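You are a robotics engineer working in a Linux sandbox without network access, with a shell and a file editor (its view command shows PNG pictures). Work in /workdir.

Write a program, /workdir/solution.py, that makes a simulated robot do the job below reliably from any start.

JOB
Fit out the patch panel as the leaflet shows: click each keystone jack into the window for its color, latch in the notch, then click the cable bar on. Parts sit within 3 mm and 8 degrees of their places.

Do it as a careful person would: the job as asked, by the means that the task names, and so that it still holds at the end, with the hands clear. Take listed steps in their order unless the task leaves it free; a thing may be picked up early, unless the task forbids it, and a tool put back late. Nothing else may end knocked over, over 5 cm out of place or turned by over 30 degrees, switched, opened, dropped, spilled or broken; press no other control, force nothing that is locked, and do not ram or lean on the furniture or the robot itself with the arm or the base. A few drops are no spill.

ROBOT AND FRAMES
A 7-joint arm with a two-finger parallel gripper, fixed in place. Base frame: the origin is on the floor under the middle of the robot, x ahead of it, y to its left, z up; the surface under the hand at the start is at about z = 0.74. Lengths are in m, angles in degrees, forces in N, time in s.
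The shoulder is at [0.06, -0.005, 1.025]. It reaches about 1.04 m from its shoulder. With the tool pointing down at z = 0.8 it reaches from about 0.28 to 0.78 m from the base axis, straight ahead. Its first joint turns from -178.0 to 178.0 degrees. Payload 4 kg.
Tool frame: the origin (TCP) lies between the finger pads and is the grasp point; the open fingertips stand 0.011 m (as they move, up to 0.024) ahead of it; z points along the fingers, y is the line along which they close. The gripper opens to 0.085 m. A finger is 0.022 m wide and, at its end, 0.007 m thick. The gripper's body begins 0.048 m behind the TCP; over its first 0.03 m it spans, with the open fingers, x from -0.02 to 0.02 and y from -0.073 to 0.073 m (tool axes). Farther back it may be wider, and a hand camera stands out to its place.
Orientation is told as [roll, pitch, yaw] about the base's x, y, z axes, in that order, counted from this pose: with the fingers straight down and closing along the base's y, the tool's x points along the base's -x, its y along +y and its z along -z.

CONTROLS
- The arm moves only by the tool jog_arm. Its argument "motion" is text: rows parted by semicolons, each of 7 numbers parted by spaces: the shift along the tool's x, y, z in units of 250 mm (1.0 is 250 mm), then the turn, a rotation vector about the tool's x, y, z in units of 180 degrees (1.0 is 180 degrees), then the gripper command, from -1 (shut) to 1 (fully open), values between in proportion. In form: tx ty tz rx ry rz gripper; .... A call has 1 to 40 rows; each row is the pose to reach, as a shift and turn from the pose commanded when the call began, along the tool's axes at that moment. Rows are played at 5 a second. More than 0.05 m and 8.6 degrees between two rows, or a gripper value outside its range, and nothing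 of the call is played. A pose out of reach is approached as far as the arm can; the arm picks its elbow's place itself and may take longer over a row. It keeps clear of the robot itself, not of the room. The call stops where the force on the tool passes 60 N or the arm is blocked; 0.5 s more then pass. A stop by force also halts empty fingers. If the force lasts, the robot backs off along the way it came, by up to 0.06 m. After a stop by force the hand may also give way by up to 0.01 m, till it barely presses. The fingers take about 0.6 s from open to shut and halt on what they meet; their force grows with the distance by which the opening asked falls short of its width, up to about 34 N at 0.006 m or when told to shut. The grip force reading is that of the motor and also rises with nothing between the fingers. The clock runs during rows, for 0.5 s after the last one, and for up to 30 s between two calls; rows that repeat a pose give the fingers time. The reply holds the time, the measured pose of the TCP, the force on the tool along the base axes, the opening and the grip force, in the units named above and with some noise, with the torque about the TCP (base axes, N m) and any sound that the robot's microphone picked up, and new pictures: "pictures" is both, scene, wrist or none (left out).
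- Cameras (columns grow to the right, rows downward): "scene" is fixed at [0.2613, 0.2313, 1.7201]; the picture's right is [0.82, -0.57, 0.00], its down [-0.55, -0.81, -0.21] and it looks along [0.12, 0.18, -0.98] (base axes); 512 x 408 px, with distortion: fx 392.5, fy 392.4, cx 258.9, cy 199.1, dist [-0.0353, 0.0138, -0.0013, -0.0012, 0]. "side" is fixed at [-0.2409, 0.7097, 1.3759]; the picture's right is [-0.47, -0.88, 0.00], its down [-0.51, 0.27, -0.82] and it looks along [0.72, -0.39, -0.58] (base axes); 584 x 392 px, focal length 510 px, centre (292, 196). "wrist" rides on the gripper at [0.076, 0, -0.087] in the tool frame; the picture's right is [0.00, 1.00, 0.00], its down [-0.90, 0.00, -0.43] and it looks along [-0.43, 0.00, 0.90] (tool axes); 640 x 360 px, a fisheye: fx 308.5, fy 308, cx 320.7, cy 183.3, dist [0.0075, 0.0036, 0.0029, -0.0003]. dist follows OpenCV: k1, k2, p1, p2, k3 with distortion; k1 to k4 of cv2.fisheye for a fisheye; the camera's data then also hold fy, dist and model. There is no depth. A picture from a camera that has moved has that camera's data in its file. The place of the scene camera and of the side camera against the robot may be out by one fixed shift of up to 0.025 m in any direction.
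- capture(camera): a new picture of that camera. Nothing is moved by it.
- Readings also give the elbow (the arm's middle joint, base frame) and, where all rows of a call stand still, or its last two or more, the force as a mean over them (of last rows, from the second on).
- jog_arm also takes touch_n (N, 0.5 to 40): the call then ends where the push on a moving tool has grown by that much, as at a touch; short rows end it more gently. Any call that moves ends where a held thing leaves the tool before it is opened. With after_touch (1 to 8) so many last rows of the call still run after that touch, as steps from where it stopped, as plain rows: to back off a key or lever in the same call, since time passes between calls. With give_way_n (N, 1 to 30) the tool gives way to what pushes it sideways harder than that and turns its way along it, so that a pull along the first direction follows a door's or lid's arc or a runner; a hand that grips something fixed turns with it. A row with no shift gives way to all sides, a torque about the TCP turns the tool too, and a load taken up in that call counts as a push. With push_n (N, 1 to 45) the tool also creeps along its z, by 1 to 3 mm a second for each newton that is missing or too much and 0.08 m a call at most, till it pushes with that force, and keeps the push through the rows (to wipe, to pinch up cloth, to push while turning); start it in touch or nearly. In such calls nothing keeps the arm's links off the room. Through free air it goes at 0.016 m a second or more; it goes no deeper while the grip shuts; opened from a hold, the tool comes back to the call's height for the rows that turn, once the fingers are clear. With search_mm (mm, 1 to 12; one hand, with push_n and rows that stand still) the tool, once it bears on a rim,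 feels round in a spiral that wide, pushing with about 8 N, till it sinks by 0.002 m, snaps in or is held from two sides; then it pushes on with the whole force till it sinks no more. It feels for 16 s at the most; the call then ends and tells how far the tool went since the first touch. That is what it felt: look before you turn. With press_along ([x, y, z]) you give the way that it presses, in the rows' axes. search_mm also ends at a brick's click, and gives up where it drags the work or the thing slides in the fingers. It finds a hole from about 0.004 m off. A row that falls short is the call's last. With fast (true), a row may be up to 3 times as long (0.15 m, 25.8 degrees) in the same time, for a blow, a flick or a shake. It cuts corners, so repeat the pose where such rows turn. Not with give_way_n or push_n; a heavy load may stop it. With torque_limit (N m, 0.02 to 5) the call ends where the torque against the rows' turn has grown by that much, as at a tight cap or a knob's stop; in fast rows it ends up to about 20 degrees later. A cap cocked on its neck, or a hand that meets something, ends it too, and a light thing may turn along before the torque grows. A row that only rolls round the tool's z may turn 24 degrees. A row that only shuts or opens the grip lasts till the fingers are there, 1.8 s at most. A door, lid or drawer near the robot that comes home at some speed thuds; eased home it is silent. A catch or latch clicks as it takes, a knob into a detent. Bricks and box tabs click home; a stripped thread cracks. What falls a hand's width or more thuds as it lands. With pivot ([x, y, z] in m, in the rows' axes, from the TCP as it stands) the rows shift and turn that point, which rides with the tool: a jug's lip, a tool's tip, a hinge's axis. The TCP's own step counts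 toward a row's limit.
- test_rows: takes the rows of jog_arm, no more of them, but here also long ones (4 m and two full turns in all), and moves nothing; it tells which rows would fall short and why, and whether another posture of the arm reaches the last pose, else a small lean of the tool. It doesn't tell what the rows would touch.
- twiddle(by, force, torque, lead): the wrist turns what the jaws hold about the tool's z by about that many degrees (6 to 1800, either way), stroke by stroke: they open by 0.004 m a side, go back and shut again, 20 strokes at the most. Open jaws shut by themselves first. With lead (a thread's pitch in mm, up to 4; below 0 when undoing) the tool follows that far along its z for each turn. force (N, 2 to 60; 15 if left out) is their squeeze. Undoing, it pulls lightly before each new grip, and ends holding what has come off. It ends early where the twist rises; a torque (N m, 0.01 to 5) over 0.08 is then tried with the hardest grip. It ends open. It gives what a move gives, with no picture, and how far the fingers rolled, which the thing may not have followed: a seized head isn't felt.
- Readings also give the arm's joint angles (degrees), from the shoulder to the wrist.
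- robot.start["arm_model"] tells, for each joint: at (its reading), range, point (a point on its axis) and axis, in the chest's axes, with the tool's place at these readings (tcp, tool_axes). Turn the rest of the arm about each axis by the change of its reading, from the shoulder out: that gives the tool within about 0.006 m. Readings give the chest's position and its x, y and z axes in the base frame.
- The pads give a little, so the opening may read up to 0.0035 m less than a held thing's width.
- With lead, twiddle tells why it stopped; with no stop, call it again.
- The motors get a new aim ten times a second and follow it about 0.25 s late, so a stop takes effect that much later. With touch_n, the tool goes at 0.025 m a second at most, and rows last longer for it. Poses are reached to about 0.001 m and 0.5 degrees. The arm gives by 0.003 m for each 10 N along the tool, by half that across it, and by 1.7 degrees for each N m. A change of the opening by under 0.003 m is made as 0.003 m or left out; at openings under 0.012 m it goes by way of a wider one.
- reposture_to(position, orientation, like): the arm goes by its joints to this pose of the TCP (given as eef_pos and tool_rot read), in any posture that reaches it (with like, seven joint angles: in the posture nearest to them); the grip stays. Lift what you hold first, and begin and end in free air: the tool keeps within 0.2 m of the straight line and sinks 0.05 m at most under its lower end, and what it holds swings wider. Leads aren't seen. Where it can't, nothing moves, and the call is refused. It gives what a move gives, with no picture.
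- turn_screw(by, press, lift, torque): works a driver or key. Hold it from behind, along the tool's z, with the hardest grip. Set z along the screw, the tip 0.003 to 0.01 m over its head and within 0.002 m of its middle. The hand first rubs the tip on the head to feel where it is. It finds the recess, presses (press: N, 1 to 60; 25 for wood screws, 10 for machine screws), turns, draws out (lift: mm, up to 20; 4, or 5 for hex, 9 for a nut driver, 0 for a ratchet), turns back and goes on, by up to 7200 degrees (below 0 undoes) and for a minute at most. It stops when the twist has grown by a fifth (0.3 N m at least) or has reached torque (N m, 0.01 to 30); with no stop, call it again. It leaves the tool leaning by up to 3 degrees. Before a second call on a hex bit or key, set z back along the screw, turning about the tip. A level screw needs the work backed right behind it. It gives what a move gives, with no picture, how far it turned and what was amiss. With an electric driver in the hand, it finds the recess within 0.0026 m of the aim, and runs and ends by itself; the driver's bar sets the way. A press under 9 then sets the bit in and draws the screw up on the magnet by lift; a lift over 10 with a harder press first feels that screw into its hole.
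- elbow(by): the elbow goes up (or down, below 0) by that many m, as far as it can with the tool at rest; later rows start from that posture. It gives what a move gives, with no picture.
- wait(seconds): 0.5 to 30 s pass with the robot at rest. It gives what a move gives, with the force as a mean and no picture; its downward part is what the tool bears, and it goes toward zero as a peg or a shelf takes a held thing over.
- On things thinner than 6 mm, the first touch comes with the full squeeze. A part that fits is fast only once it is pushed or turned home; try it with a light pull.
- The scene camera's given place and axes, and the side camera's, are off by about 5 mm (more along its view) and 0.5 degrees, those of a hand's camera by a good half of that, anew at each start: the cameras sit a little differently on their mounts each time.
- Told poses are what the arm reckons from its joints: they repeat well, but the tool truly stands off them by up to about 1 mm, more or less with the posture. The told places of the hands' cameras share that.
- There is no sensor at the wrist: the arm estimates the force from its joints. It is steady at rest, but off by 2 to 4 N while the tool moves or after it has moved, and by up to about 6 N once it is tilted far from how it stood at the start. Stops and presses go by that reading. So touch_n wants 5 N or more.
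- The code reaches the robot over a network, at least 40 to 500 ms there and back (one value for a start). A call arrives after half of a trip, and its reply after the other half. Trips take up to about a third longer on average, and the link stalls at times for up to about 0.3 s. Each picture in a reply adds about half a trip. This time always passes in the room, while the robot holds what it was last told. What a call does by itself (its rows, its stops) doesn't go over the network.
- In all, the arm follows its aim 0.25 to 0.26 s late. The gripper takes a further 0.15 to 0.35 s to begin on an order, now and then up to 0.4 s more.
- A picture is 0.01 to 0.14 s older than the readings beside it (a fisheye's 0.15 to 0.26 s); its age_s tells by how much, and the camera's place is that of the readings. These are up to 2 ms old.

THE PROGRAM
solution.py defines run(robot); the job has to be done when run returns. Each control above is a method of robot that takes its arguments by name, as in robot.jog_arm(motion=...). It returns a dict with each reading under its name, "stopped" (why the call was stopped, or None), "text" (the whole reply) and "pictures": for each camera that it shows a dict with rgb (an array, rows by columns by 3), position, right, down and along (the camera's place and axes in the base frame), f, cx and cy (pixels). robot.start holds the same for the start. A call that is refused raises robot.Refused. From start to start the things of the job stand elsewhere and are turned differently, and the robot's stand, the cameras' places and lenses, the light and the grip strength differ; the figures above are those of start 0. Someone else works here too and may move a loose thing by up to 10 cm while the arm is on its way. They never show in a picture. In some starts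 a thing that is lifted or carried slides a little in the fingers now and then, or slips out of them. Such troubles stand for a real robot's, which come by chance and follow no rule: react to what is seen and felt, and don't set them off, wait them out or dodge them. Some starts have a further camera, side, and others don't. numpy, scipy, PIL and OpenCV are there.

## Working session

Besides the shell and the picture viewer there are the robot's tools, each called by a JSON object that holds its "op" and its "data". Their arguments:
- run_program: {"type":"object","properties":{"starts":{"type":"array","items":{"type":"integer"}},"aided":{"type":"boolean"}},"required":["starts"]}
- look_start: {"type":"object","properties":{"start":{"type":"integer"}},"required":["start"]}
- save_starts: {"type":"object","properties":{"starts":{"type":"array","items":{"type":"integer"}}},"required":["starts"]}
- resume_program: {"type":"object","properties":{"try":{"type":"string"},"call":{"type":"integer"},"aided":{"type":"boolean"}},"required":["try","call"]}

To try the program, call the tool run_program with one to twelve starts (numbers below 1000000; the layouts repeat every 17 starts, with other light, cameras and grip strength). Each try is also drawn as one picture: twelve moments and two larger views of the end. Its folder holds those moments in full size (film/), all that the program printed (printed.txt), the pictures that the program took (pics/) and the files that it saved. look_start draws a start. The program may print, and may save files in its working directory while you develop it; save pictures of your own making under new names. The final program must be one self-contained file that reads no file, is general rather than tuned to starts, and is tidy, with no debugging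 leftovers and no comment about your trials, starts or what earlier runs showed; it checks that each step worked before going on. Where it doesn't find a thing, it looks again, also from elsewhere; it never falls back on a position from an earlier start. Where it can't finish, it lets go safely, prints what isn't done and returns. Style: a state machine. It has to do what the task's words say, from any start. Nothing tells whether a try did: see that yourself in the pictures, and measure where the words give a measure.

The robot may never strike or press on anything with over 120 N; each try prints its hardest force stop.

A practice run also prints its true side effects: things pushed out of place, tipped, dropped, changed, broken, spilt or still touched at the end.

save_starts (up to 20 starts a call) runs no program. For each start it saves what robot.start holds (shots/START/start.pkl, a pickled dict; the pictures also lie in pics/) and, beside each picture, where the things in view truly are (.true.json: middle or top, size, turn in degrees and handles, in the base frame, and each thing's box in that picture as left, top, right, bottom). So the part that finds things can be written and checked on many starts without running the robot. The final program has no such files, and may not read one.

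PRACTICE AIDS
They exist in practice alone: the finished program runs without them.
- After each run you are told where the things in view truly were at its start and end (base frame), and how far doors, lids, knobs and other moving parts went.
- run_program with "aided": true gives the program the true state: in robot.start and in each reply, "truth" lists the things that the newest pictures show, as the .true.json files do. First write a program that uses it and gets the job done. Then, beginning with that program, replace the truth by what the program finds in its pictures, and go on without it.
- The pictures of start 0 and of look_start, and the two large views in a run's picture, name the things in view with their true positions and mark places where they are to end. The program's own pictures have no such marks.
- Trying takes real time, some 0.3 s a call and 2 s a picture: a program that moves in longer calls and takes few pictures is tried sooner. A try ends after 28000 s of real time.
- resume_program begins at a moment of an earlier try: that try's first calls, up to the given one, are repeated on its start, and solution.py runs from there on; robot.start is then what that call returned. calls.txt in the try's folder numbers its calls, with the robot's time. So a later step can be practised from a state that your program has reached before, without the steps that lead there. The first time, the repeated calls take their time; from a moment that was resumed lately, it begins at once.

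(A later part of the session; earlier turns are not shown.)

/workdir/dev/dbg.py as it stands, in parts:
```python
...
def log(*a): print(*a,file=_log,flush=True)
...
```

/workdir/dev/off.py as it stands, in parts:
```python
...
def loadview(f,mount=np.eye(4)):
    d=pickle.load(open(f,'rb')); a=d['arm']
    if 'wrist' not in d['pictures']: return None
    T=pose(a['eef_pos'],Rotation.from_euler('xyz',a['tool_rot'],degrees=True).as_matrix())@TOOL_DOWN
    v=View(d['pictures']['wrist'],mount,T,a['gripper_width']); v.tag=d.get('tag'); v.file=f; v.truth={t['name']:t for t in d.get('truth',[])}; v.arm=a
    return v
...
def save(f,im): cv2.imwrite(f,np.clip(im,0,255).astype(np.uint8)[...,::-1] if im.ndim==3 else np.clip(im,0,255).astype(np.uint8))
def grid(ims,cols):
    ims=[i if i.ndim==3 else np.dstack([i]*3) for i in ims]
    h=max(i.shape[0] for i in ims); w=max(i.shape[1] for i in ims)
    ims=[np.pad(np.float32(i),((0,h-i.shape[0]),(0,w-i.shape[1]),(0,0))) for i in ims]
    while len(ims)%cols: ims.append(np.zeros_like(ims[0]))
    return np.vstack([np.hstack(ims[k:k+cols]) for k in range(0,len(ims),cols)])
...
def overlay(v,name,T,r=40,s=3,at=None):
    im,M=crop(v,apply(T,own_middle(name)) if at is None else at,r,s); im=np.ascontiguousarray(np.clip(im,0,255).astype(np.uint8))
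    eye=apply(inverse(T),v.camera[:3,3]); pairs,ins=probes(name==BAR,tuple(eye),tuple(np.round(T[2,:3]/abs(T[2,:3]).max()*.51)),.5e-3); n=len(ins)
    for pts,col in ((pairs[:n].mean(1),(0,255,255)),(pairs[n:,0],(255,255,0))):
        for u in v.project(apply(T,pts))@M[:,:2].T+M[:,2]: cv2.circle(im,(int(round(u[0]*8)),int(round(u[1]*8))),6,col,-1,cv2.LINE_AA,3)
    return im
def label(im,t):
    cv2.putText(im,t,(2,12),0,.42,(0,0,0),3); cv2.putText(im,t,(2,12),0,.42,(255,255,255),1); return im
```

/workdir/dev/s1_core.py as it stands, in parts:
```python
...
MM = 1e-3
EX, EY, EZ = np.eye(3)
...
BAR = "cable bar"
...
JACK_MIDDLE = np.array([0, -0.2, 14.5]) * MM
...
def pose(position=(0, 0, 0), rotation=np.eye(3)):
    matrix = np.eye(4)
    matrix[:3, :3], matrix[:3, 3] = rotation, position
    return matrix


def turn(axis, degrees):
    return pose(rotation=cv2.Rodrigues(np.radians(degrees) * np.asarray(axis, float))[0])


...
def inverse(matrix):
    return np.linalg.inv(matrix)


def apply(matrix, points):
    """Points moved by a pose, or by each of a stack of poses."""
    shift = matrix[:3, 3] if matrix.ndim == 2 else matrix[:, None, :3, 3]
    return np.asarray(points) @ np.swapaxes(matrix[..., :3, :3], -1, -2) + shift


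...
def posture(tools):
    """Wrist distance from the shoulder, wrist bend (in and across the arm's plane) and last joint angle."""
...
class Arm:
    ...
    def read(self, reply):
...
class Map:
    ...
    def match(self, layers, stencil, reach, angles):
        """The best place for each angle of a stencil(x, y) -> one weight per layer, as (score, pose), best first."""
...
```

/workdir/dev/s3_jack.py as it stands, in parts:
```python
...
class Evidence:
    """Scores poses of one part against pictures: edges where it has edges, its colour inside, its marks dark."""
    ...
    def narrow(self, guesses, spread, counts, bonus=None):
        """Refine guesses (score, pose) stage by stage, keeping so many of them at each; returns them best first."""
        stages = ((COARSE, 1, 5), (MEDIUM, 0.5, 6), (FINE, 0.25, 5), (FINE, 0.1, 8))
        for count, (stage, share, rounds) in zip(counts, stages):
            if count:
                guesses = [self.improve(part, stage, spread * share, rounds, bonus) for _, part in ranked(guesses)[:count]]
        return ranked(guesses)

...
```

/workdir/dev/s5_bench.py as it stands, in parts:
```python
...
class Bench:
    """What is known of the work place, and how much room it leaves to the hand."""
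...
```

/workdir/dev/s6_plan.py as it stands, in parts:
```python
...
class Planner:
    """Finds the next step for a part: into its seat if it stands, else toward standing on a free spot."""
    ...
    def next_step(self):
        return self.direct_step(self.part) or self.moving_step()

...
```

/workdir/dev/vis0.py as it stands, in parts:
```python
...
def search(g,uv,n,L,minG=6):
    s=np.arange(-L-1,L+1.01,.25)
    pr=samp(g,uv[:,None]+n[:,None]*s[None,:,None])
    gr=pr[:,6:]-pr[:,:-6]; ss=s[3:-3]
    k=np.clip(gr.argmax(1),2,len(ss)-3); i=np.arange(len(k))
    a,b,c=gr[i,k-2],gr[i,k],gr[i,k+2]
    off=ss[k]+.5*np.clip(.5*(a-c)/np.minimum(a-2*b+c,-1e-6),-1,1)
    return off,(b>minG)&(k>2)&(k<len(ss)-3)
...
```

```bash
cd /workdir/runs; cat > /workdir/dev/seq.py <<'EOF'
import sys,re
for r in sys.argv[1:]:
    out=[];cur=None
    for l in open(f'/workdir/runs/{r}/log.txt'):
        m=re.match(r'^(\w+) (None|cable bar|\w+)  call (\d+)',l)
        if m:
            st,n,c=m.groups()
            if st in('choose_part','approach','pick','carry','set_down','locate_bar','check_seat','plan','line_up'): 
                last=st; continue
            if n!=cur: out.append(f'\n  {n}@{c}:'); cur=n
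            out.append({'locate':'L','enter':'E'}.get(st,st))
        elif 'SETBACK' in l: out.append('[!%s: %s]'%(last,l.split('SETBACK')[1].strip()[:45]))
        elif l.strip().startswith('step'): w=l.split(); out.append(w[1][:2]+w[4]+'/'+w[6])
        elif 'search_mm' in l: out.append('s')
        elif 'snap' in l: m=re.search(r"push_n': (\d+)",l); out.append('*'+(m.group(1) if m else ''))
        elif 'heard' in l: out.append('<'+l.split('heard:')[1].strip()[:25]+'>')
        elif 'test:' in l: out.append('T')
    print(r,' '.join(out))
EOF
python /workdir/dev/seq.py 022_start18 022_start19 022_start23 022_start27
```

```text
022_start18 
  None@0: find_panel 
  blue@18: L mo28/30/30 L mo17/35/55 se17/0/0 E s *25 
  orange@76: L mo17/44/45 [!carry: stopped in row 19: the held thing left the to] recover L T se17/0/0 E s *25 
  green@119: L mo28/30/30 L mo17/45/45 se17/0/0 E s *35 
  white@176: L mo28/16/15 L mo17/46/45 se17/0/0 [!carry: stopped in row 3: the held thing left the too] recover L se17/0/0 E s *25 
  red@248: L mo17/46/45 se17/0/0 E *25 
  yellow@284: L mo17/44/45 se17/0/0 E s *25 
  purple@322: L mo17/45/45 se17/0/0 E s *25 
  pink@360: L mo17/36/55 se17/0/0 E s *35 inspect 
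  cable bar@408: L mo12/9/9 [!carry: stopped in row 3: the held thing left the too] recover L survey L mo12/9/9 L ro15/38/61 roll L se12/0/0 E *25 finish
022_start19 
  None@0: find_panel 
  blue@18: L mo17/35/55 se17/0/0 E *15 
  orange@53: L mo17/35/55 se17/0/0 E s *25 
  green@90: L mo28/15/15 L mo17/45/45 T se17/0/0 E *15 
  white@145: L 
  cable bar@152: L mo12/0/0 
  white@173: L mo17/38/35 T se17/0/0 E s *15 
  red@210: L mo17/35/55 T se17/0/0 E *15 
  yellow@246: L mo17/35/55 T se17/0/0 E recover T se17/0/0 E *25 
  purple@299: L mo28/1/0 L mo16/45/45 se17/0/0 E s *25 
  pink@355: L mo28/30/30 L mo17/45/45 se17/0/0 E *35 inspect 
  cable bar@420: L se12/0/0 E *15 finish
022_start23 
  None@0: find_panel 
  blue@18: L 
  yellow@25: L mo17/35/55 
  blue@44: L mo28/14/15 L mo17/45/45 se17/0/0 E s *25 
  orange@101: L mo28/30/15 L mo17/46/45 se17/0/0 E *25 
  green@157: L mo17/45/45 se17/0/0 E s *25 
  white@194: L mo17/34/55 se17/0/0 [!line_up: it has shifted in the fingers] recover se17/0/0 E *25 
  red@245: L mo17/46/45 se17/0/0 E *35 
  yellow@283: L se17/0/0 [!carry: stopped in row 12: the held thing left the to] recover L L survey L mo28/1/0 L mo17/45/45 se17/0/0 E *25 
  purple@375: L mo28/31/30 L mo17/45/45 se17/0/0 E *15 
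  pink@429: L mo17/45/45 se17/0/0 E s *15 inspect 
  cable bar@474: L mo12/1/1 L ro15/38/61 roll L se12/0/0 E *35 finish
022_start27 
  None@0: find_panel 
  blue@18: L mo17/35/55 se17/0/0 E *25 
  orange@54: L mo28/30/30 L mo17/45/45 se17/0/0 E s *35 
  green@112: L mo17/44/45 se17/0/0 E s *25 
  white@149: L mo28/30/30 L mo17/45/45 T se17/0/0 E s *25 
  red@208: L L survey L T T T mo17/38/38 L T T T mo17/44/45 T se17/0/0 E s *25 
  yellow@291: L mo17/46/45 se17/0/0 E *35 
  purple@328: L T T T mo17/19/38 L mo17/45/45 T se17/0/0 E *25 
  pink@387: L mo17/42/45 se17/0/0 E s *45 inspect 
  cable bar@435: L mo12/9/9 L ro15/38/61 roll L se12/0/0 E *25 finish
```

View /workdir/runs/022_start23/film.png

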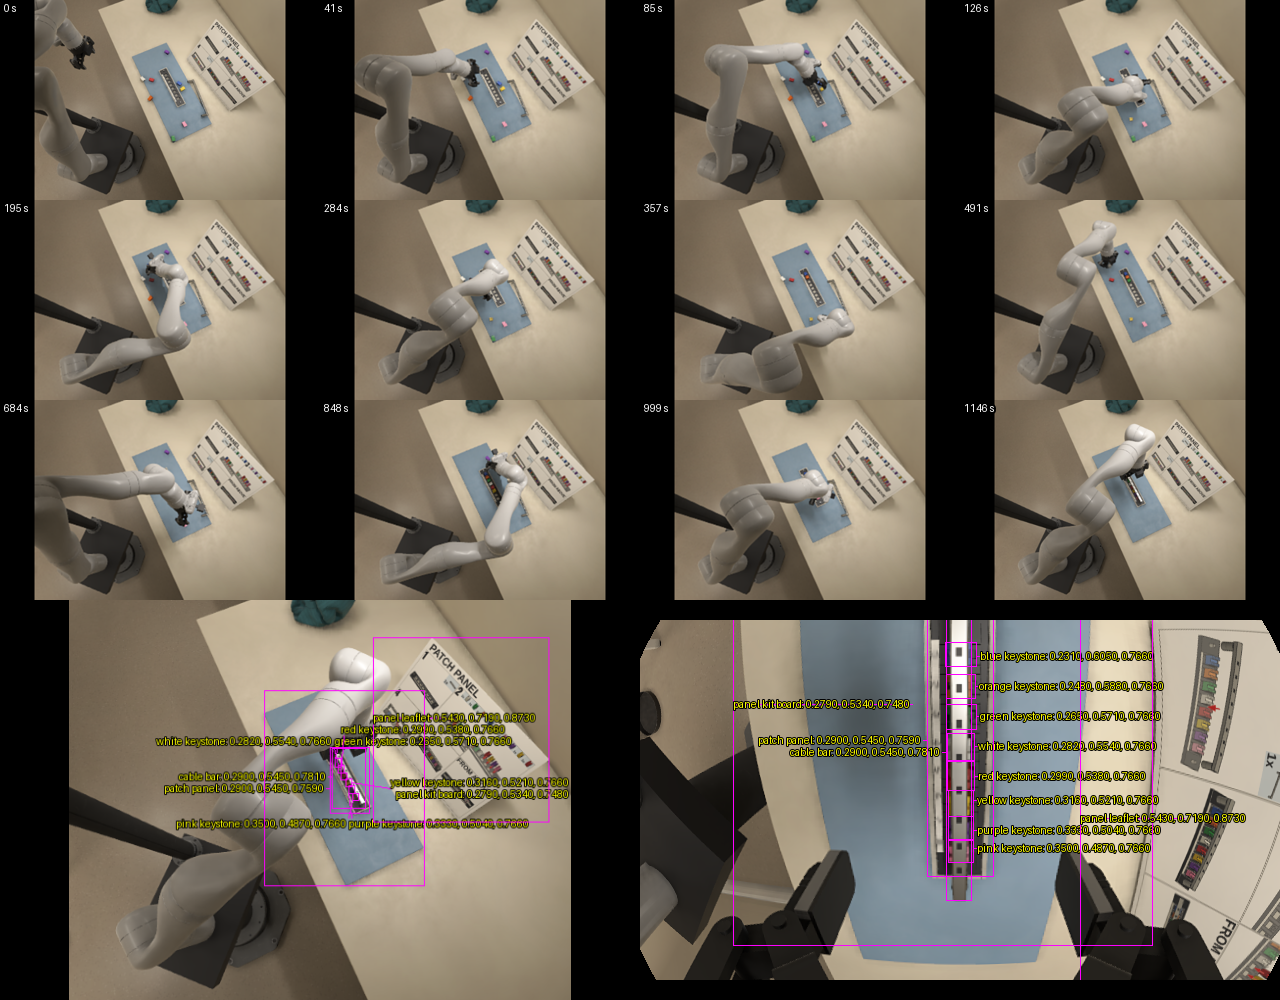

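```bash
cd /workdir/runs; grep -n -A26 "^line_up yellow" 022_start19/log.txt | head -44 | cut -c1-260; echo ======; grep -A14 "^line_up pink" 022_start27/log.txt | cut -c1-220; echo =====; grep -A22 "^line_up white" 022_start23/log.txt | head -30 | cut -c1-200
```

```text
233:line_up yellow  call 275 clock 616 cpu 41
234-      panel [0.44 0.21 0.  ] mm [ 0.    0.   -0.26] deg agree 0.89
235-      follow yellow [ 0.93 -0.11 -1.04] mm [-0.   10.84  0.  ] deg
236-      confirms yellow [0.35]
237-enter yellow  call 276 clock 616 cpu 41
238-recover yellow  call 276 clock 616 cpu 41
239-carry yellow  call 276 clock 616 cpu 41
240-set_down yellow  call 278 clock 622 cpu 41
241-   [279] {'touch_n': 5} [203.5  -11.13  31.52] F [-1.7, -1.1, 0.8] w 0.0179  []
242-plan yellow  call 281 clock 628 cpu 41
243-   [282] test: would fall short: row 29, 30, 31, 32, 33, 34, 35, 36, 37, 38, 39, 40 (row 29: joint 7 at its end (1 is at the shoulder); short by 0.0 m and 76.0 degre
244-      step seat seat w 17 tilt 0/0 strain 0.0/0.0 [209.65 -14.08 -10.94] -> [36.  0. -8.]
245-approach yellow  call 283 clock 628 cpu 41
246-      follow yellow [ 1.99  0.23 -0.  ] mm [-0.    0.   -0.29] deg
247-      confirms yellow [0.52]
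248-pick yellow  call 286 clock 632 cpu 41
249-   [288] {'touch_n': 8} [210.66 -15.85  30.42] F [-0.8, -1.7, -3.7] w 0.0281  []
250-      width 17.7 [-0.12  0.    0.05] mm [0. 0. 0.] deg
251-carry yellow  call 289 clock 638 cpu 41
252:line_up yellow  call 291 clock 642 cpu 41
253-      panel [0.23 0.1  0.  ] mm [0.   0.   0.07] deg agree 0.88
254-      follow yellow [-0.57 -0.54  0.51] mm [ 0.   -0.18 -0.  ] deg
255-      confirms yellow [0.49]
256-enter yellow  call 292 clock 642 cpu 42
257-   [293] {'touch_n': 6} [36.63 -0.24 34.92] F [0.1, -0.1, -0.8] w 0.0177 stopped in row 6: the force on the tool changed by as much a []
258-   [294] {'push_n': 15} [36.49  0.32 34.62] F [-2.45, -2.45, 12.58] w 0.0177  []
259-   [295] {'push_n': 25} [37.06  0.47 33.52] F [-5.48, -5.67, 22.39] w 0.0177  ['heard: snap']
260-check_seat yellow  call 298 clock 654 cpu 42
261-      follow yellow [-0.92 -0.17  0.04] mm [0.  0.  0.2] deg
262-      confirms yellow [0.5]
263-choose_part yellow  call 299 clock 654 cpu 42
264-locate purple  call 299 clock 654 cpu 42
265-      confirms purple [0.59 0.57 0.56]
266-plan purple  call 306 clock 672 cpu 44
267-      step move move w 28 tilt 1/0 strain 0.0/0.0 [-112.46 -163.37   -8.33] -> [-135.01  -85.98   -1.7 ]
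268-approach purple  call 307 clock 672 cpu 44
269-      follow purple [ 0.04  0.06 -0.  ] mm [ 0.    1.39 -0.01] deg
270-      confirms purple [0.61]
271-pick purple  call 310 clock 684 cpu 45
272-   [312] {'touch_n': 8} [-127.58 -161.87   13.12] F [-1.6, -0.2, -1.5] w 0.0391  []
273-      width 29.2 [ 0.46 -0.28  0.  ] mm [0. 0. 0.] deg
274-carry purple  call 313 clock 689 cpu 45
275-set_down purple  call 315 clock 693 cpu 45
276-   [316] {'touch_n': 5} [-148.52  -89.37   21.62] F [-0.4, -1.5, -1.0] w 0.0292 stopped in row 5: the force on the tool changed by as much a []
======
line_up pink  call 415 clock 850 cpu 67
      panel [0.06 0.65 0.  ] mm [ 0.  0. -0.] deg agree 1.00
      follow pink [-0.47  0.41  0.2 ] mm [0.   5.75 0.  ] deg
      confirms pink [0.46]
enter pink  call 416 clock 850 cpu 68
   [417] {'touch_n': 6} [81.39 -1.45 41.05] F [0.9, 1.6, 1.7] w 0.0175 stopped in row 6: the force on the tool changed by as much a []
   [418] {'push_n': 8, 'search_mm': 4} [78.07 -1.94 35.05] F [0.85, 0.49, 8.34] w 0.0175 stopped in row 5: it sank and bears again, or is held from t ['the tool went since the first touch: [-0.0025, 0.0019, -0.0062]']
   [419] {'push_n': 15} [78.21 -1.8  34.35] F [-0.73, -1.48, 12.79] w 0.0175  []
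   [420] {'push_n': 25} [78.07 -1.8  33.95] F [-2.62, -4.39, 23.55] w 0.0175  []
   [421] {'push_n': 35} [78.14 -1.73 33.85] F [-4.94, -6.98, 33.73] w 0.0175  []
   [422] {'push_n': 45} [78.98 -1.73 31.45] F [-7.07, -10.71, 42.66] w 0.0175  ['heard: snap']
check_seat pink  call 425 clock 875 cpu 68
      follow pink [-0.39 -0.89  0.06] mm [ 0.   0.  -3.1] deg
      confirms pink [0.46]
choose_part pink  call 426 clock 875 cpu 68
=====
line_up white  call 222 clock 482 cpu 42
      panel [ 0.01 -0.    0.  ] mm [0.   0.   0.03] deg agree 0.81
      follow white [ 0.21  0.4  -0.05] mm [ 0.    1.05 -0.  ] deg
      confirms white [0.18]
  SETBACK it has shifted in the fingers
recover white  call 223 clock 482 cpu 42
carry white  call 223 clock 482 cpu 42
set_down white  call 225 clock 487 cpu 42
   [226] {'touch_n': 5} [-179.64  -65.87   30.84] F [-2.5, -0.5, 1.6] w 0.018 stopped in row 5: the force on the tool changed by as much a []
plan white  call 228 clock 493 cpu 42
      step seat seat w 17 tilt 0/0 strain 0.0/0.0 [-178.96  -65.16  -10.93] -> [-12.   0.  -8.]
approach white  call 229 clock 493 cpu 42
      follow white [ 0.07 -0.6  -0.04] mm [ 0.01 -0.02  0.43] deg
      confirms white [0.41]
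pick white  call 232 clock 496 cpu 42
   [234] {'touch_n': 8} [-178.44  -66.51   31.14] F [-1.2, -0.1, -0.1] w 0.0289  []
      width 17.7 [-0.23  0.   -0.11] mm [0. 0. 0.] deg
carry white  call 235 clock 502 cpu 42
line_up white  call 237 clock 506 cpu 42
      panel [-0.11  0.04  0.  ] mm [0. 0. 0.] deg agree 0.84
      follow white [ 0.14 -0.77  0.71] mm [-0.    0.45  0.  ] deg
      confirms white [0.37]
enter white  call 238 clock 506 cpu 42
   [239] {'touch_n': 6} [-12.13   1.33  34.44] F [-1.2, -2.2, 2.9] w 0.0177  []
   [240] {'push_n': 15} [-12.2    1.4   34.14] F [-1.73, -5.12, 12.71] w 0.0177  []
   [241] {'push_n': 25} [-11.77   0.97  33.24] F [-3.82, -8.63, 23.23] w 0.0177  ['heard: snap']
check_seat white  call 244 clock 517 cpu 42
      follow white [0.19 0.17 0.04] mm [0.   0.   0.93] deg
      confirms white [0.35]
choose_part white  call 245 clock 517 cpu 43
```

```bash
cd /workdir/runs; grep -B3 -A22 "held thing left" 022_start23/log.txt | head -40 | cut -c1-200; echo ====; grep -B3 -A9 "SETBACK" 022_start18/log.txt | cut -c1-200; echo ====; grep -h "test:" 022_start27/log.txt 022_start19/log.txt | cut -c1-190 | head -20
```

```text
   [296] {'touch_n': 8} [179.6  -93.33  31.54] F [-0.9, -0.9, 0.6] w 0.0279  []
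      width 18.0 [ 0.51  0.   -0.08] mm [0. 0. 0.] deg
carry yellow  call 297 clock 626 cpu 50
   [299] {} [34.63 -0.31 64.74] F [-1.2, -1.0, 0.5] w 0.0 stopped in row 12: the held thing left the tool; the command []
  SETBACK stopped in row 12: the held thing left the tool; the commanded pose is now the measured one
recover yellow  call 299 clock 630 cpu 50
locate yellow  call 300 clock 632 cpu 50
      follow yellow [-1.53  0.29  0.07] mm [  0.     0.   -34.27] deg
      follow yellow [-0.04 -0.55 -0.06] mm [0.   0.   1.32] deg
      follow yellow [ 0.59 -1.17  0.1 ] mm [0.   0.   0.76] deg
      confirms yellow [0.15 0.13 0.17]
locate yellow  call 307 clock 647 cpu 52
survey yellow  call 307 clock 647 cpu 52
locate yellow  call 320 clock 678 cpu 57
      confirms yellow [0.59 0.7  0.6 ]
plan yellow  call 327 clock 696 cpu 58
      step move move w 28 tilt 1/0 strain 0.0/0.0 [  6.1  -45.18  -2.46] -> [ 14.48 -88.44  -2.8 ]
approach yellow  call 328 clock 696 cpu 59
      follow yellow [ 0.06 -0.05 -0.24] mm [-0.36  0.18  0.02] deg
      confirms yellow [0.69]
pick yellow  call 331 clock 704 cpu 59
   [333] {'touch_n': 8} [ 19.82 -47.51  20.24] F [-1.8, -1.1, 1.3] w 0.0391  []
      width 28.9 [-0.59 -0.42  0.  ] mm [0. 0. 0.] deg
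carry yellow  call 334 clock 709 cpu 59
set_down yellow  call 336 clock 712 cpu 59
   [337] {'touch_n': 5} [ 28.5  -88.12  20.64] F [-1.3, -1.1, -0.3] w 0.0292 stopped in row 5: the force on the tool changed by as much a []
locate yellow  call 339 clock 718 cpu 59
====
      width 17.7 [ 0.31  0.   -0.77] mm [0. 0. 0.] deg
carry orange  call 90 clock 196 cpu 15
   [92] {} [-163.19  -87.72   45.86] F [-1.6, 0.6, 1.6] w 0.0 stopped in row 19: the held thing left the tool; the command []
  SETBACK stopped in row 19: the held thing left the tool; the commanded pose is now the measured one
recover orange  call 92 clock 201 cpu 15
locate orange  call 93 clock 203 cpu 15
      confirms orange [0.57 0.51 0.44]
plan orange  call 100 clock 222 cpu 17
   [101] test: would fall short: row 22, 23, 24, 25, 26, 27, 28, 29, 30, 31, 32, 33, 34, 35, 36, 37, 38 (row 22: the arm would meet the robot's body; short by 0.001 
      step seat seat w 17 tilt 0/0 strain 0.0/0.3 [-191.51  -75.7    -9.83] -> [-60.   0.  -8.]
approach orange  call 102 clock 222 cpu 17
      follow orange [-0.1  -0.04 -0.01] mm [-0.    0.01  0.59] deg
      confirms orange [0.49]
--
      width 17.7 [ 0.28  0.   -0.48] mm [0. 0. 0.] deg
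carry white  call 221 clock 454 cpu 29
   [222] {} [-91.1   82.5   45.56] F [0.1, 0.8, -0.8] w 0.0 stopped in row 3: the held thing left the tool; the commande []
  SETBACK stopped in row 3: the held thing left the tool; the commanded pose is now the measured one
recover white  call 222 clock 455 cpu 29
locate white  call 223 clock 457 cpu 29
      confirms white [0.4  0.4  0.43]
plan white  call 230 clock 469 cpu 31
      step seat seat w 17 tilt 0/0 strain 0.1/0.0 [-91.17  82.3   -9.69] -> [-12.  -0.  -8.]
approach white  call 231 clock 469 cpu 31
      follow white [ 0.08  0.03 -0.02] mm [-0.   -0.    0.99] deg
      confirms white [0.47]
pick white  call 234 clock 477 cpu 31
--
      width 9.9 [-0.45 -1.2   0.  ] mm [0. 0. 0.] deg
carry cable bar  call 424 clock 878 cpu 59
   [426] {} [ 93.36 102.51  71.46] F [0.8, 1.1, 0.5] w 0.0 stopped in row 3: the held thing left the tool; the commande []
  SETBACK stopped in row 3: the held thing left the tool; the commanded pose is now the measured one
recover cable bar  call 426 clock 880 cpu 59
locate cable bar  call 427 clock 882 cpu 59
locate_bar cable bar  call 427 clock 882 cpu 59
survey cable bar  call 427 clock 882 cpu 59
locate cable bar  call 440 clock 912 cpu 64
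locate_bar cable bar  call 440 clock 912 cpu 64
      confirms cable bar [0.29 0.26 0.33 0.18]
plan cable bar  call 449 clock 934 cpu 65
      step move move w 12 tilt 9/9 strain 0.0/0.0 [ 50.53 148.14   0.64] -> [245.47 -15.     1.78]
====
   [190] test: would fall short: row 30, 31, 32, 33, 34 (row 30: the arm would meet the robot's body; short by 0.0 m and 61.0 degrees; another posture of the arm rea
   [236] test: would fall short: row 21, 22, 23, 24, 25, 26, 27, 28, 29, 30, 31, 32, 33, 34, 35, 36, 37, 38 (row 21: joint 7 at its end (1 is at the shoulder); short
   [237] test: would fall short: row 21, 22, 23, 24, 25, 26, 27, 28, 29, 30, 31, 32, 33, 34, 35, 36, 37, 38 (row 21: joint 7 at its end (1 is at the shoulder); short
   [238] test: would fall short: row 21, 22, 23, 24, 25, 26, 27, 28, 29, 30, 31, 32, 33, 34, 35, 36, 37, 38 (row 21: joint 7 at its end (1 is at the shoulder); short
   [258] test: would fall short: row 19, 20, 21, 22, 23, 24, 25, 26, 27 (row 19: joint 7 at its end (1 is at the shoulder); short by 0.001 m and 84.0 degrees; anothe
   [259] test: would fall short: row 19, 20, 21, 22, 23, 24, 25, 26, 27 (row 19: joint 7 at its end (1 is at the shoulder); short by 0.001 m and 84.0 degrees; anothe
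   [260] test: would fall short: row 19, 20, 21, 22, 23, 24, 25, 26, 27 (row 19: joint 7 at its end (1 is at the shoulder); short by 0.001 m and 84.0 degrees; anothe
   [273] test: would fall short: row 31, 32, 33, 34 (row 31: the arm would meet the robot's body; short by 0.002 m and 52.0 degrees; another posture of the arm reach
   [336] test: would fall short: row 24, 25, 26, 27, 28, 29, 30, 31, 32, 33, 34, 35, 36, 37, 38, 39, 40 (row 24: joint 7 at its end (1 is at the shoulder); short by 
   [337] test: would fall short: row 24, 25, 26, 27, 28, 29, 30, 31, 32, 33, 34, 35, 36, 37, 38, 39, 40 (row 24: joint 7 at its end (1 is at the shoulder); short by 
   [338] test: would fall short: row 24, 25, 26, 27, 28, 29, 30, 31, 32, 33, 34, 35, 36, 37, 38, 39, 40 (row 24: joint 7 at its end (1 is at the shoulder); short by 
   [370] test: would fall short: row 30, 31, 32, 33, 34 (row 30: the arm would meet the robot's body; short by 0.0 m and 49.0 degrees; another posture of the arm rea
   [129] test: would fall short: row 33, 34, 35, 36, 37, 38, 39, 40 (row 33: joint 7 at its end (1 is at the shoulder); short by 0.004 m and 39.0 degrees; another po
   [193] test: would fall short: row 30, 31, 32, 33 (row 30: joint 7 at its end (1 is at the shoulder); short by 0.002 m and 47.0 degrees; another posture of the arm
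   [230] test: would fall short: row 32, 33, 34, 35, 36, 37, 38, 39, 40 (row 32: joint 7 at its end (1 is at the shoulder); short by 0.005 m and 49.0 degrees; anothe
   [266] test: would fall short: row 33, 34, 35, 36, 37, 38, 39, 40 (row 33: joint 7 at its end (1 is at the shoulder); short by 0.005 m and 48.0 degrees; another po
   [282] test: would fall short: row 29, 30, 31, 32, 33, 34, 35, 36, 37, 38, 39, 40 (row 29: joint 7 at its end (1 is at the shoulder); short by 0.0 m and 76.0 degre
```

```bash
cd /workdir/runs; grep -h -A2 "^line_up" 017*/log.txt 022*/log.txt | grep follow | awk '{$1="";print}' | cut -c1-70 | tr '\n' ';' | sed 's/  */ /g' | fold -w 220; echo; cat > /tmp/tj.py <<'EOF'
exec(open('/workdir/dev/off.py').read())
def case(run,before,after):
    fs=sorted(glob.glob(f'/workdir/runs/{run}/c0*.pkl')); num=lambda f:int(f[-8:-4])
    f0=[f for f in fs if num(f)<before][-1]; f1=[f for f in fs if num(f)>before][0]
    v=loadview(f0); st=pickle.load(open(f1,'rb'))['state']
    b=Bench(st['bench']['panel']); b.__dict__.update(st['bench'])
    class FA:
        tool=v.tool; last_joint=v.arm['joint angles'][-1]; n=0
        def can_play(s,poses):
            picked=[poses[i] for i in np.unique(np.linspace(0, len(poses) - 1, 40).round().astype(int))]
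            sp,be,ac,ro=posture(np.array(picked)); print(len(poses),'roll',np.round(ro).astype(int).tolist()); print('  bend',np.round(be).astype(int).tolist()); print('  across',np.round(ac).astype(int).tolist())
            s.n+=1; return s.n>0
    print(run,before,v.arm['joint angles'],np.round(posture(v.tool),2))
    Planner(b,FA(),st['name']).next_step()
case('022_start27',236,0); case('022_start27',336,0); case('022_start18',101,0)
EOF
OMP_NUM_THREADS=1 python /tmp/tj.py; python - <<'EOF'
import pickle
d=pickle.load(open('/workdir/shots/0/start.pkl','rb'))
print([ (j['range']) for j in d['arm_model']['joints']] if isinstance(d['arm_model'],dict) and 'joints' in d['arm_model'] else d['arm_model'])
EOF
```

```text
 blue [ 0.14 -0.32 0.08] mm [ 0. -0.06 0. ] deg; orange [-0.16 -0.12 -0.9 ] mm [ 0. 1.08 -0. ] deg; green [ 0.01 -0.27 -0.01] mm [ 0. 0.35 -0. ] deg; white [-0.53 -0.14 0.32] mm [-0. 3.14 0. ] deg; red [-0.16 -0.11 0.4 ]
 mm [ 0. 0.26 -0. ] deg; yellow [ 0.42 -0.22 0.64] mm [-0. 1.15 0. ] deg; purple [ 1.59 0.14 -1.27] mm [-0. 0.65 -0. ] deg; pink [ 0.86 -0.02 1.36] mm [-0. 0.23 -0. ] deg; blue [-0.39 -0.05 -0. ] mm [0. 0.08 0. ] deg; or
ange [ 1.65 0.18 -0.43] mm [0. 3.71 0. ] deg; green [ 0.7 0.31 -0.33] mm [-0. 0.07 -0. ] deg; white [-1.01 0.03 -0.97] mm [ 0. -1.64 0. ] deg; red [-0.64 -0.04 -0.08] mm [-0. 0.89 -0. ] deg; yellow [ 0.04 -0.09 0.03] mm 
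[ 0. -0. 0.] deg; purple [0.48 0.21 0.3 ] mm [ 0. -0.01 0. ] deg; pink [-0.1 -0.01 0.83] mm [-0. 3.31 0. ] deg; cable bar [ 0.68 0.12 -1.76] mm [ 0. 0.5 -0. ] deg; blue [-1.15 -0.41 0.81] mm [ 0. 1.82 -0. ] deg; orange [
 0.22 -0.12 0.05] mm [ 0. -2.78 0. ] deg; green [-0.04 -0.03 0.5 ] mm [-0. -0.64 -0. ] deg; white [ 0.26 -0.18 -0.98] mm [-0. -3.27 0. ] deg; red [-0.22 0.09 0.8 ] mm [ 0. -1.19 0. ] deg; yellow [ 0.93 -0.11 -1.04] mm [-
0. 10.84 0. ] deg; yellow [-0.57 -0.54 0.51] mm [ 0. -0.18 -0. ] deg; purple [-1.05 -0.4 -0.9 ] mm [0. 0.59 0. ] deg; pink [-0.81 -0.11 0.24] mm [-0. -6.93 -0. ] deg; cable bar [-0.25 -0.7 0.62] mm [ 0. 0.14 -0. ] deg; b
lue [ 0.43 -0.13 -0.48] mm [ 0. -0.42 0. ] deg; orange [-0.35 -0.18 0.48] mm [0. 0.39 0. ] deg; green [ 0.61 -0.25 0.37] mm [-0. 0.17 -0. ] deg; white [ 0.21 0.4 -0.05] mm [ 0. 1.05 -0. ] deg; white [ 0.14 -0.77 0.71] mm
 [-0. 0.45 0. ] deg; red [ 0.56 -0.01 0.26] mm [ 0. 1.25 -0. ] deg; yellow [ 0.38 -0.35 -0.45] mm [ 0. 0.32 -0. ] deg; purple [0.57 0.03 0.64] mm [-0. -0.53 -0. ] deg; pink [-0.78 0.03 0.15] mm [-0. 2.15 0. ] deg; cable 
bar [ 1.61 0.68 -2.52] mm [-0. 0. 0.] deg; blue [-0.5 0.41 -0.75] mm [ 0. 0.65 -0. ] deg; orange [-0.39 0.45 -0.58] mm [ 0. 2.73 -0. ] deg; green [0.86 0.46 0.2 ] mm [-0. -2.24 0. ] deg; white [1. 0.14 1.06] mm [ 0. -0.1
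1 -0. ] deg; red [-0.33 -0.15 0.35] mm [-0. 0.61 0. ] deg; yellow [ 0.06 0.48 -0.27] mm [-0. 0.29 0. ] deg; purple [0.11 0.15 0.33] mm [0. 0.4 0. ] deg; pink [-0.47 0.41 0.2 ] mm [0. 5.75 0. ] deg; cable bar [-0.39 -0.55
 0. ] mm [ 0. 0.17 -0. ] deg;
022_start27 236 [58.9, 65.1, -28.9, 54.0, 24.3, 38.8, -81.9] [  0.65  36.81   9.21 -63.18]
57 roll [-59, -55, -46, -42, -33, -29, -19, -14, -9, 1, 6, 16, 22, 32, 38, 48, 53, 58, 68, 73, 82, 87, 95, 99, 104, 112, 116, 121, 122, 119, 114, 102, 96, 89, 76, 70, 59, 54, 48, 49]
  bend [36, 36, 35, 35, 34, 34, 33, 33, 33, 32, 32, 31, 31, 30, 30, 29, 29, 29, 28, 28, 28, 28, 27, 27, 27, 27, 26, 26, 27, 31, 32, 36, 38, 40, 46, 48, 53, 55, 54, 61]
  across [9, 8, 6, 6, 4, 4, 2, 1, 0, -1, -2, -4, -5, -7, -8, -10, -11, -12, -13, -14, -16, -17, -18, -19, -20, -21, -22, -22, -22, -23, -25, -28, -29, -31, -33, -34, -35, -36, -36, -35]
022_start27 336 [52.5, 52.2, -15.7, 79.8, -3.1, 24.3, -56.9] [  0.57  23.68  12.99 -44.94]
51 roll [-42, -38, -31, -27, -24, -20, -11, -7, -2, 8, 13, 18, 23, 34, 40, 46, 57, 63, 68, 74, 84, 90, 95, 100, 109, 114, 119, 128, 128, 128, 128, 115, 107, 99, 80, 71, 63, 55, 46, 48]
  bend [24, 25, 26, 27, 28, 29, 30, 31, 32, 34, 35, 36, 37, 39, 40, 41, 43, 44, 45, 47, 49, 50, 51, 52, 54, 55, 56, 58, 57, 56, 55, 54, 52, 50, 48, 48, 48, 48, 45, 52]
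  across [12, 11, 10, 9, 8, 8, 6, 5, 4, 2, 1, 0, 0, -2, -3, -4, -6, -7, -8, -9, -10, -11, -12, -12, -14, -14, -15, -16, -16, -16, -16, -20, -22, -25, -30, -32, -34, -35, -37, -36]
022_start18 101 [79.0, 41.3, -6.4, 103.1, -45.7, 24.6, -83.1] [  0.46  17.31  21.36 -91.47]
56 roll [-88, -85, -78, -75, -67, -64, -60, -51, -47, -37, -32, -22, -16, -11, 0, 6, 17, 23, 28, 39, 45, 55, 60, 65, 75, 79, 89, 93, 98, 98, 98, 91, 87, 78, 73, 68, 60, 57, 53, 53]
  bend [18, 19, 21, 22, 24, 25, 26, 28, 29, 31, 32, 35, 36, 37, 40, 41, 43, 45, 46, 48, 49, 52, 53, 54, 56, 57, 59, 60, 61, 57, 55, 58, 57, 56, 55, 55, 54, 54, 50, 56]
  across [21, 20, 19, 19, 18, 17, 16, 15, 15, 13, 13, 12, 11, 10, 9, 8, 7, 7, 6, 5, 5, 4, 3, 3, 2, 2, 1, 0, 0, 0, 0, 0, 0, 0, 0, 0, 0, 0, 0, 0]
{'at': [-1.0, 17.39, -39.42, 99.7, 11.89, 67.12, 138.18], 'range': [[-175.0, 175.0], [-126.0, 126.0], [-175.0, 175.0], [2.0, 145.0], [-175.0, 175.0], [-117.0, 117.0], [-175.0, 175.0]], 'point': [[0.06, 0.0, -0.1284], [0.0599, -0.0054, 0.0], [0.1227, -0.0128, 0.2008], [0.1818, -0.009, 0.4027], [0.3212, 0.124, 0.323], [0.3938, 0.1892, 0.2818], [0.3938, 0.1894, 0.1144]], 'axis': [[0.0, 0.0, 1.0], [0.0175, 0.9998, 0.0], [-0.2988, 0.0052, -0.9543], [-0.5925, 0.7829, 0.1898], [-0.6871, -0.6141, 0.3884], [-0.6664, 0.7456, 0.0], [-0.0003, -0.0003, 1.0]], 'slides': [False, False, False, False, False, False, False], 'tcp': [0.3938, 0.1894, -0.0277], 'tool_axes': [[-1.0, 0.0006, -0.0003], [0.0006, 1.0, 0.0003], [0.0003, 0.0003, -1.0]]}
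```

```bash
cd /workdir/dev; cat > /tmp/tl.py <<'EOF'
exec(open('/workdir/dev/off.py').read())
from multiprocessing import Pool
cv2.setNumThreads(1)
def one(f):
    d=pickle.load(open(f,'rb'))
    if d['tag']!='line_up' or d['state']['name']==BAR: return None
    st=d['state']; b=Bench(st['bench']['panel']); b.__dict__.update(st['bench']); n=st['name']
    v=loadview(f,st['mount']); exp=v.tool@st['held']; ev=Evidence(n,[v],b,apply(exp,JACK_MIDDLE)); o=[]; piv=pose(JACK_MIDDLE)
    for a in (-12,-8,-4,0,4,8,12):
        p=exp@piv@turn(EY,a)@inverse(piv)
        s,q=ev.narrow([(0,p)],np.array([MM,.1*MM,MM,0,0,0]),(0,1,1,1))[0]; o.append(s)
        if a==0: sh=(apply(inverse(exp)@q,JACK_MIDDLE)-JACK_MIDDLE)*1e3; im=overlay(v,n,q,36,2)
    o=np.array(o)
    return '%s %-6s %.2f %s %s'%(f[-21:-4],n,o[3],np.round((o-o[3])*100).astype(int),np.round(sh,1)),label(im,n+f[-12:-4]),o.max()-o[3]
if __name__=='__main__':
    R=[r for r in Pool(2).map(one,sorted(glob.glob('/workdir/runs/022*/c0*.pkl')),8) if r]
    for r in R: print(r[0])
    save('/tmp/inhand.png',grid([r[1] for r in sorted(R,key=lambda r:-r[2])[:16]],8))
EOF
OMP_NUM_THREADS=1 python /tmp/tl.py
```

```text
022_start18/c0068 blue   0.36 [-14 -11  -2   0  -2 -11  -8] [-0.5 -0.1  0.2]
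022_start18/c0111 orange 0.31 [ 8  7  1  0 -1  0 -3] [ 0.8  0.2 -0.8]
022_start18/c0167 green  0.33 [-12 -11  -2   0  -3  -9  -7] [ 0.5 -0.  -0. ]
022_start18/c0240 white  0.27 [-12 -10  -2   0  -3   2  -3] [ 0.  -0.1 -2.8]
022_start18/c0277 red    0.42 [-20 -14  -5   0   1  -3 -11] [-0.7 -0.   0.2]
022_start18/c0314 yellow 0.46 [-21 -19 -11   0  -5  -9 -13] [ 0.4 -0.  -0.5]
022_start18/c0352 purple 0.39 [-16 -12  -9   0  -2  -5 -10] [0.5 0.2 0.3]
022_start18/c0390 pink   0.40 [-16 -16 -10   0   3  -2  -5] [-0.3  0.   1.7]
022_start19/c0047 blue   0.28 [ -3  -6  -9   0  -4  -8 -12] [-1.6 -0.4  1.9]
022_start19/c0082 orange 0.22 [ 4  5  4  0 -2 -6 -7] [ 1.8 -0.3 -2.5]
022_start19/c0139 green  0.37 [ -9  -5  -4   0 -10 -10  -7] [ 0.3 -0.1  1.3]
022_start19/c0203 white  0.17 [  1   4   4   0  -6  -6 -11] [ 0.1 -0.3 -0.6]
022_start19/c0240 red    0.34 [ -8  -8  -4   0 -11  -8  -5] [ 1.1 -0.   3. ]
022_start19/c0276 yellow 0.27 [-10  -3   0   0  -7  -3   1] [-1.1 -0.5  0.2]
022_start19/c0292 yellow 0.38 [-14 -14  -6   0 -11 -18 -13] [-0.9 -0.6  0.1]
022_start19/c0347 purple 0.39 [-24 -19  -9   0  -5 -13  -8] [-1.3 -0.3 -0.5]
022_start19/c0403 pink   0.37 [ -7   1  -1   0 -17 -14  -9] [ 1.2 -0.6  2.4]
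022_start23/c0093 blue   0.22 [-4 -5 -2  0 -5 -6 -7] [ 1.  -0.1 -1.2]
022_start23/c0150 orange 0.30 [-13  -9  -5   0  -7 -13 -14] [-0.8 -0.2  1.1]
022_start23/c0186 green  0.28 [-13 -11  -4   0  -5  -4  -6] [ 1.1 -0.3 -0.3]
022_start23/c0223 white  0.12 [ 0  1 -3  0 -1 -3  0] [-1.1  0.2  2. ]
022_start23/c0238 white  0.23 [-12  -8 -12   0  -5 -11 -13] [-0.3 -0.6  1.5]
022_start23/c0275 red    0.32 [-15 -12 -13   0  -3  -1 -11] [-0.1 -0.3  1.2]
022_start23/c0368 yellow 0.25 [ -6  -3   1   0  -4 -10  -6] [-0.7 -0.1  0.9]
022_start23/c0423 purple 0.25 [ -9  -7  -2   0  -6 -13 -12] [0.6 0.1 0.5]
022_start23/c0458 pink   0.21 [-14  -3  -4   0  -2  -2  -2] [-2.3 -0.1  2.5]
022_start27/c0047 blue   0.38 [-17 -16  -7   0  -1 -10  -7] [-0.6  0.3 -0.5]
022_start27/c0103 orange 0.42 [-25 -20 -11   0   0  -8  -8] [-1.2  0.4  0.7]
022_start27/c0141 green  0.33 [-16 -10   0   0  -6  -9  -8] [ 2.2  0.4 -1.7]
022_start27/c0200 white  0.37 [-13 -12 -12   0  -8 -12 -17] [1.6 0.3 1.9]
022_start27/c0283 red    0.32 [  1  -9  -1   0  -6 -12  -4] [-1.  -0.2 -0.8]
022_start27/c0320 yellow 0.40 [-27 -22  -8   0  -9 -19 -19] [-0.3  0.5  0.3]
022_start27/c0380 purple 0.35 [  0 -14  -9   0  -3 -14 -10] [-0.3  0.2 -0.3]
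022_start27/c0416 pink   0.36 [-19 -20  -9   0  -1  -2  -6] [-0.4  0.3  1.2]
```

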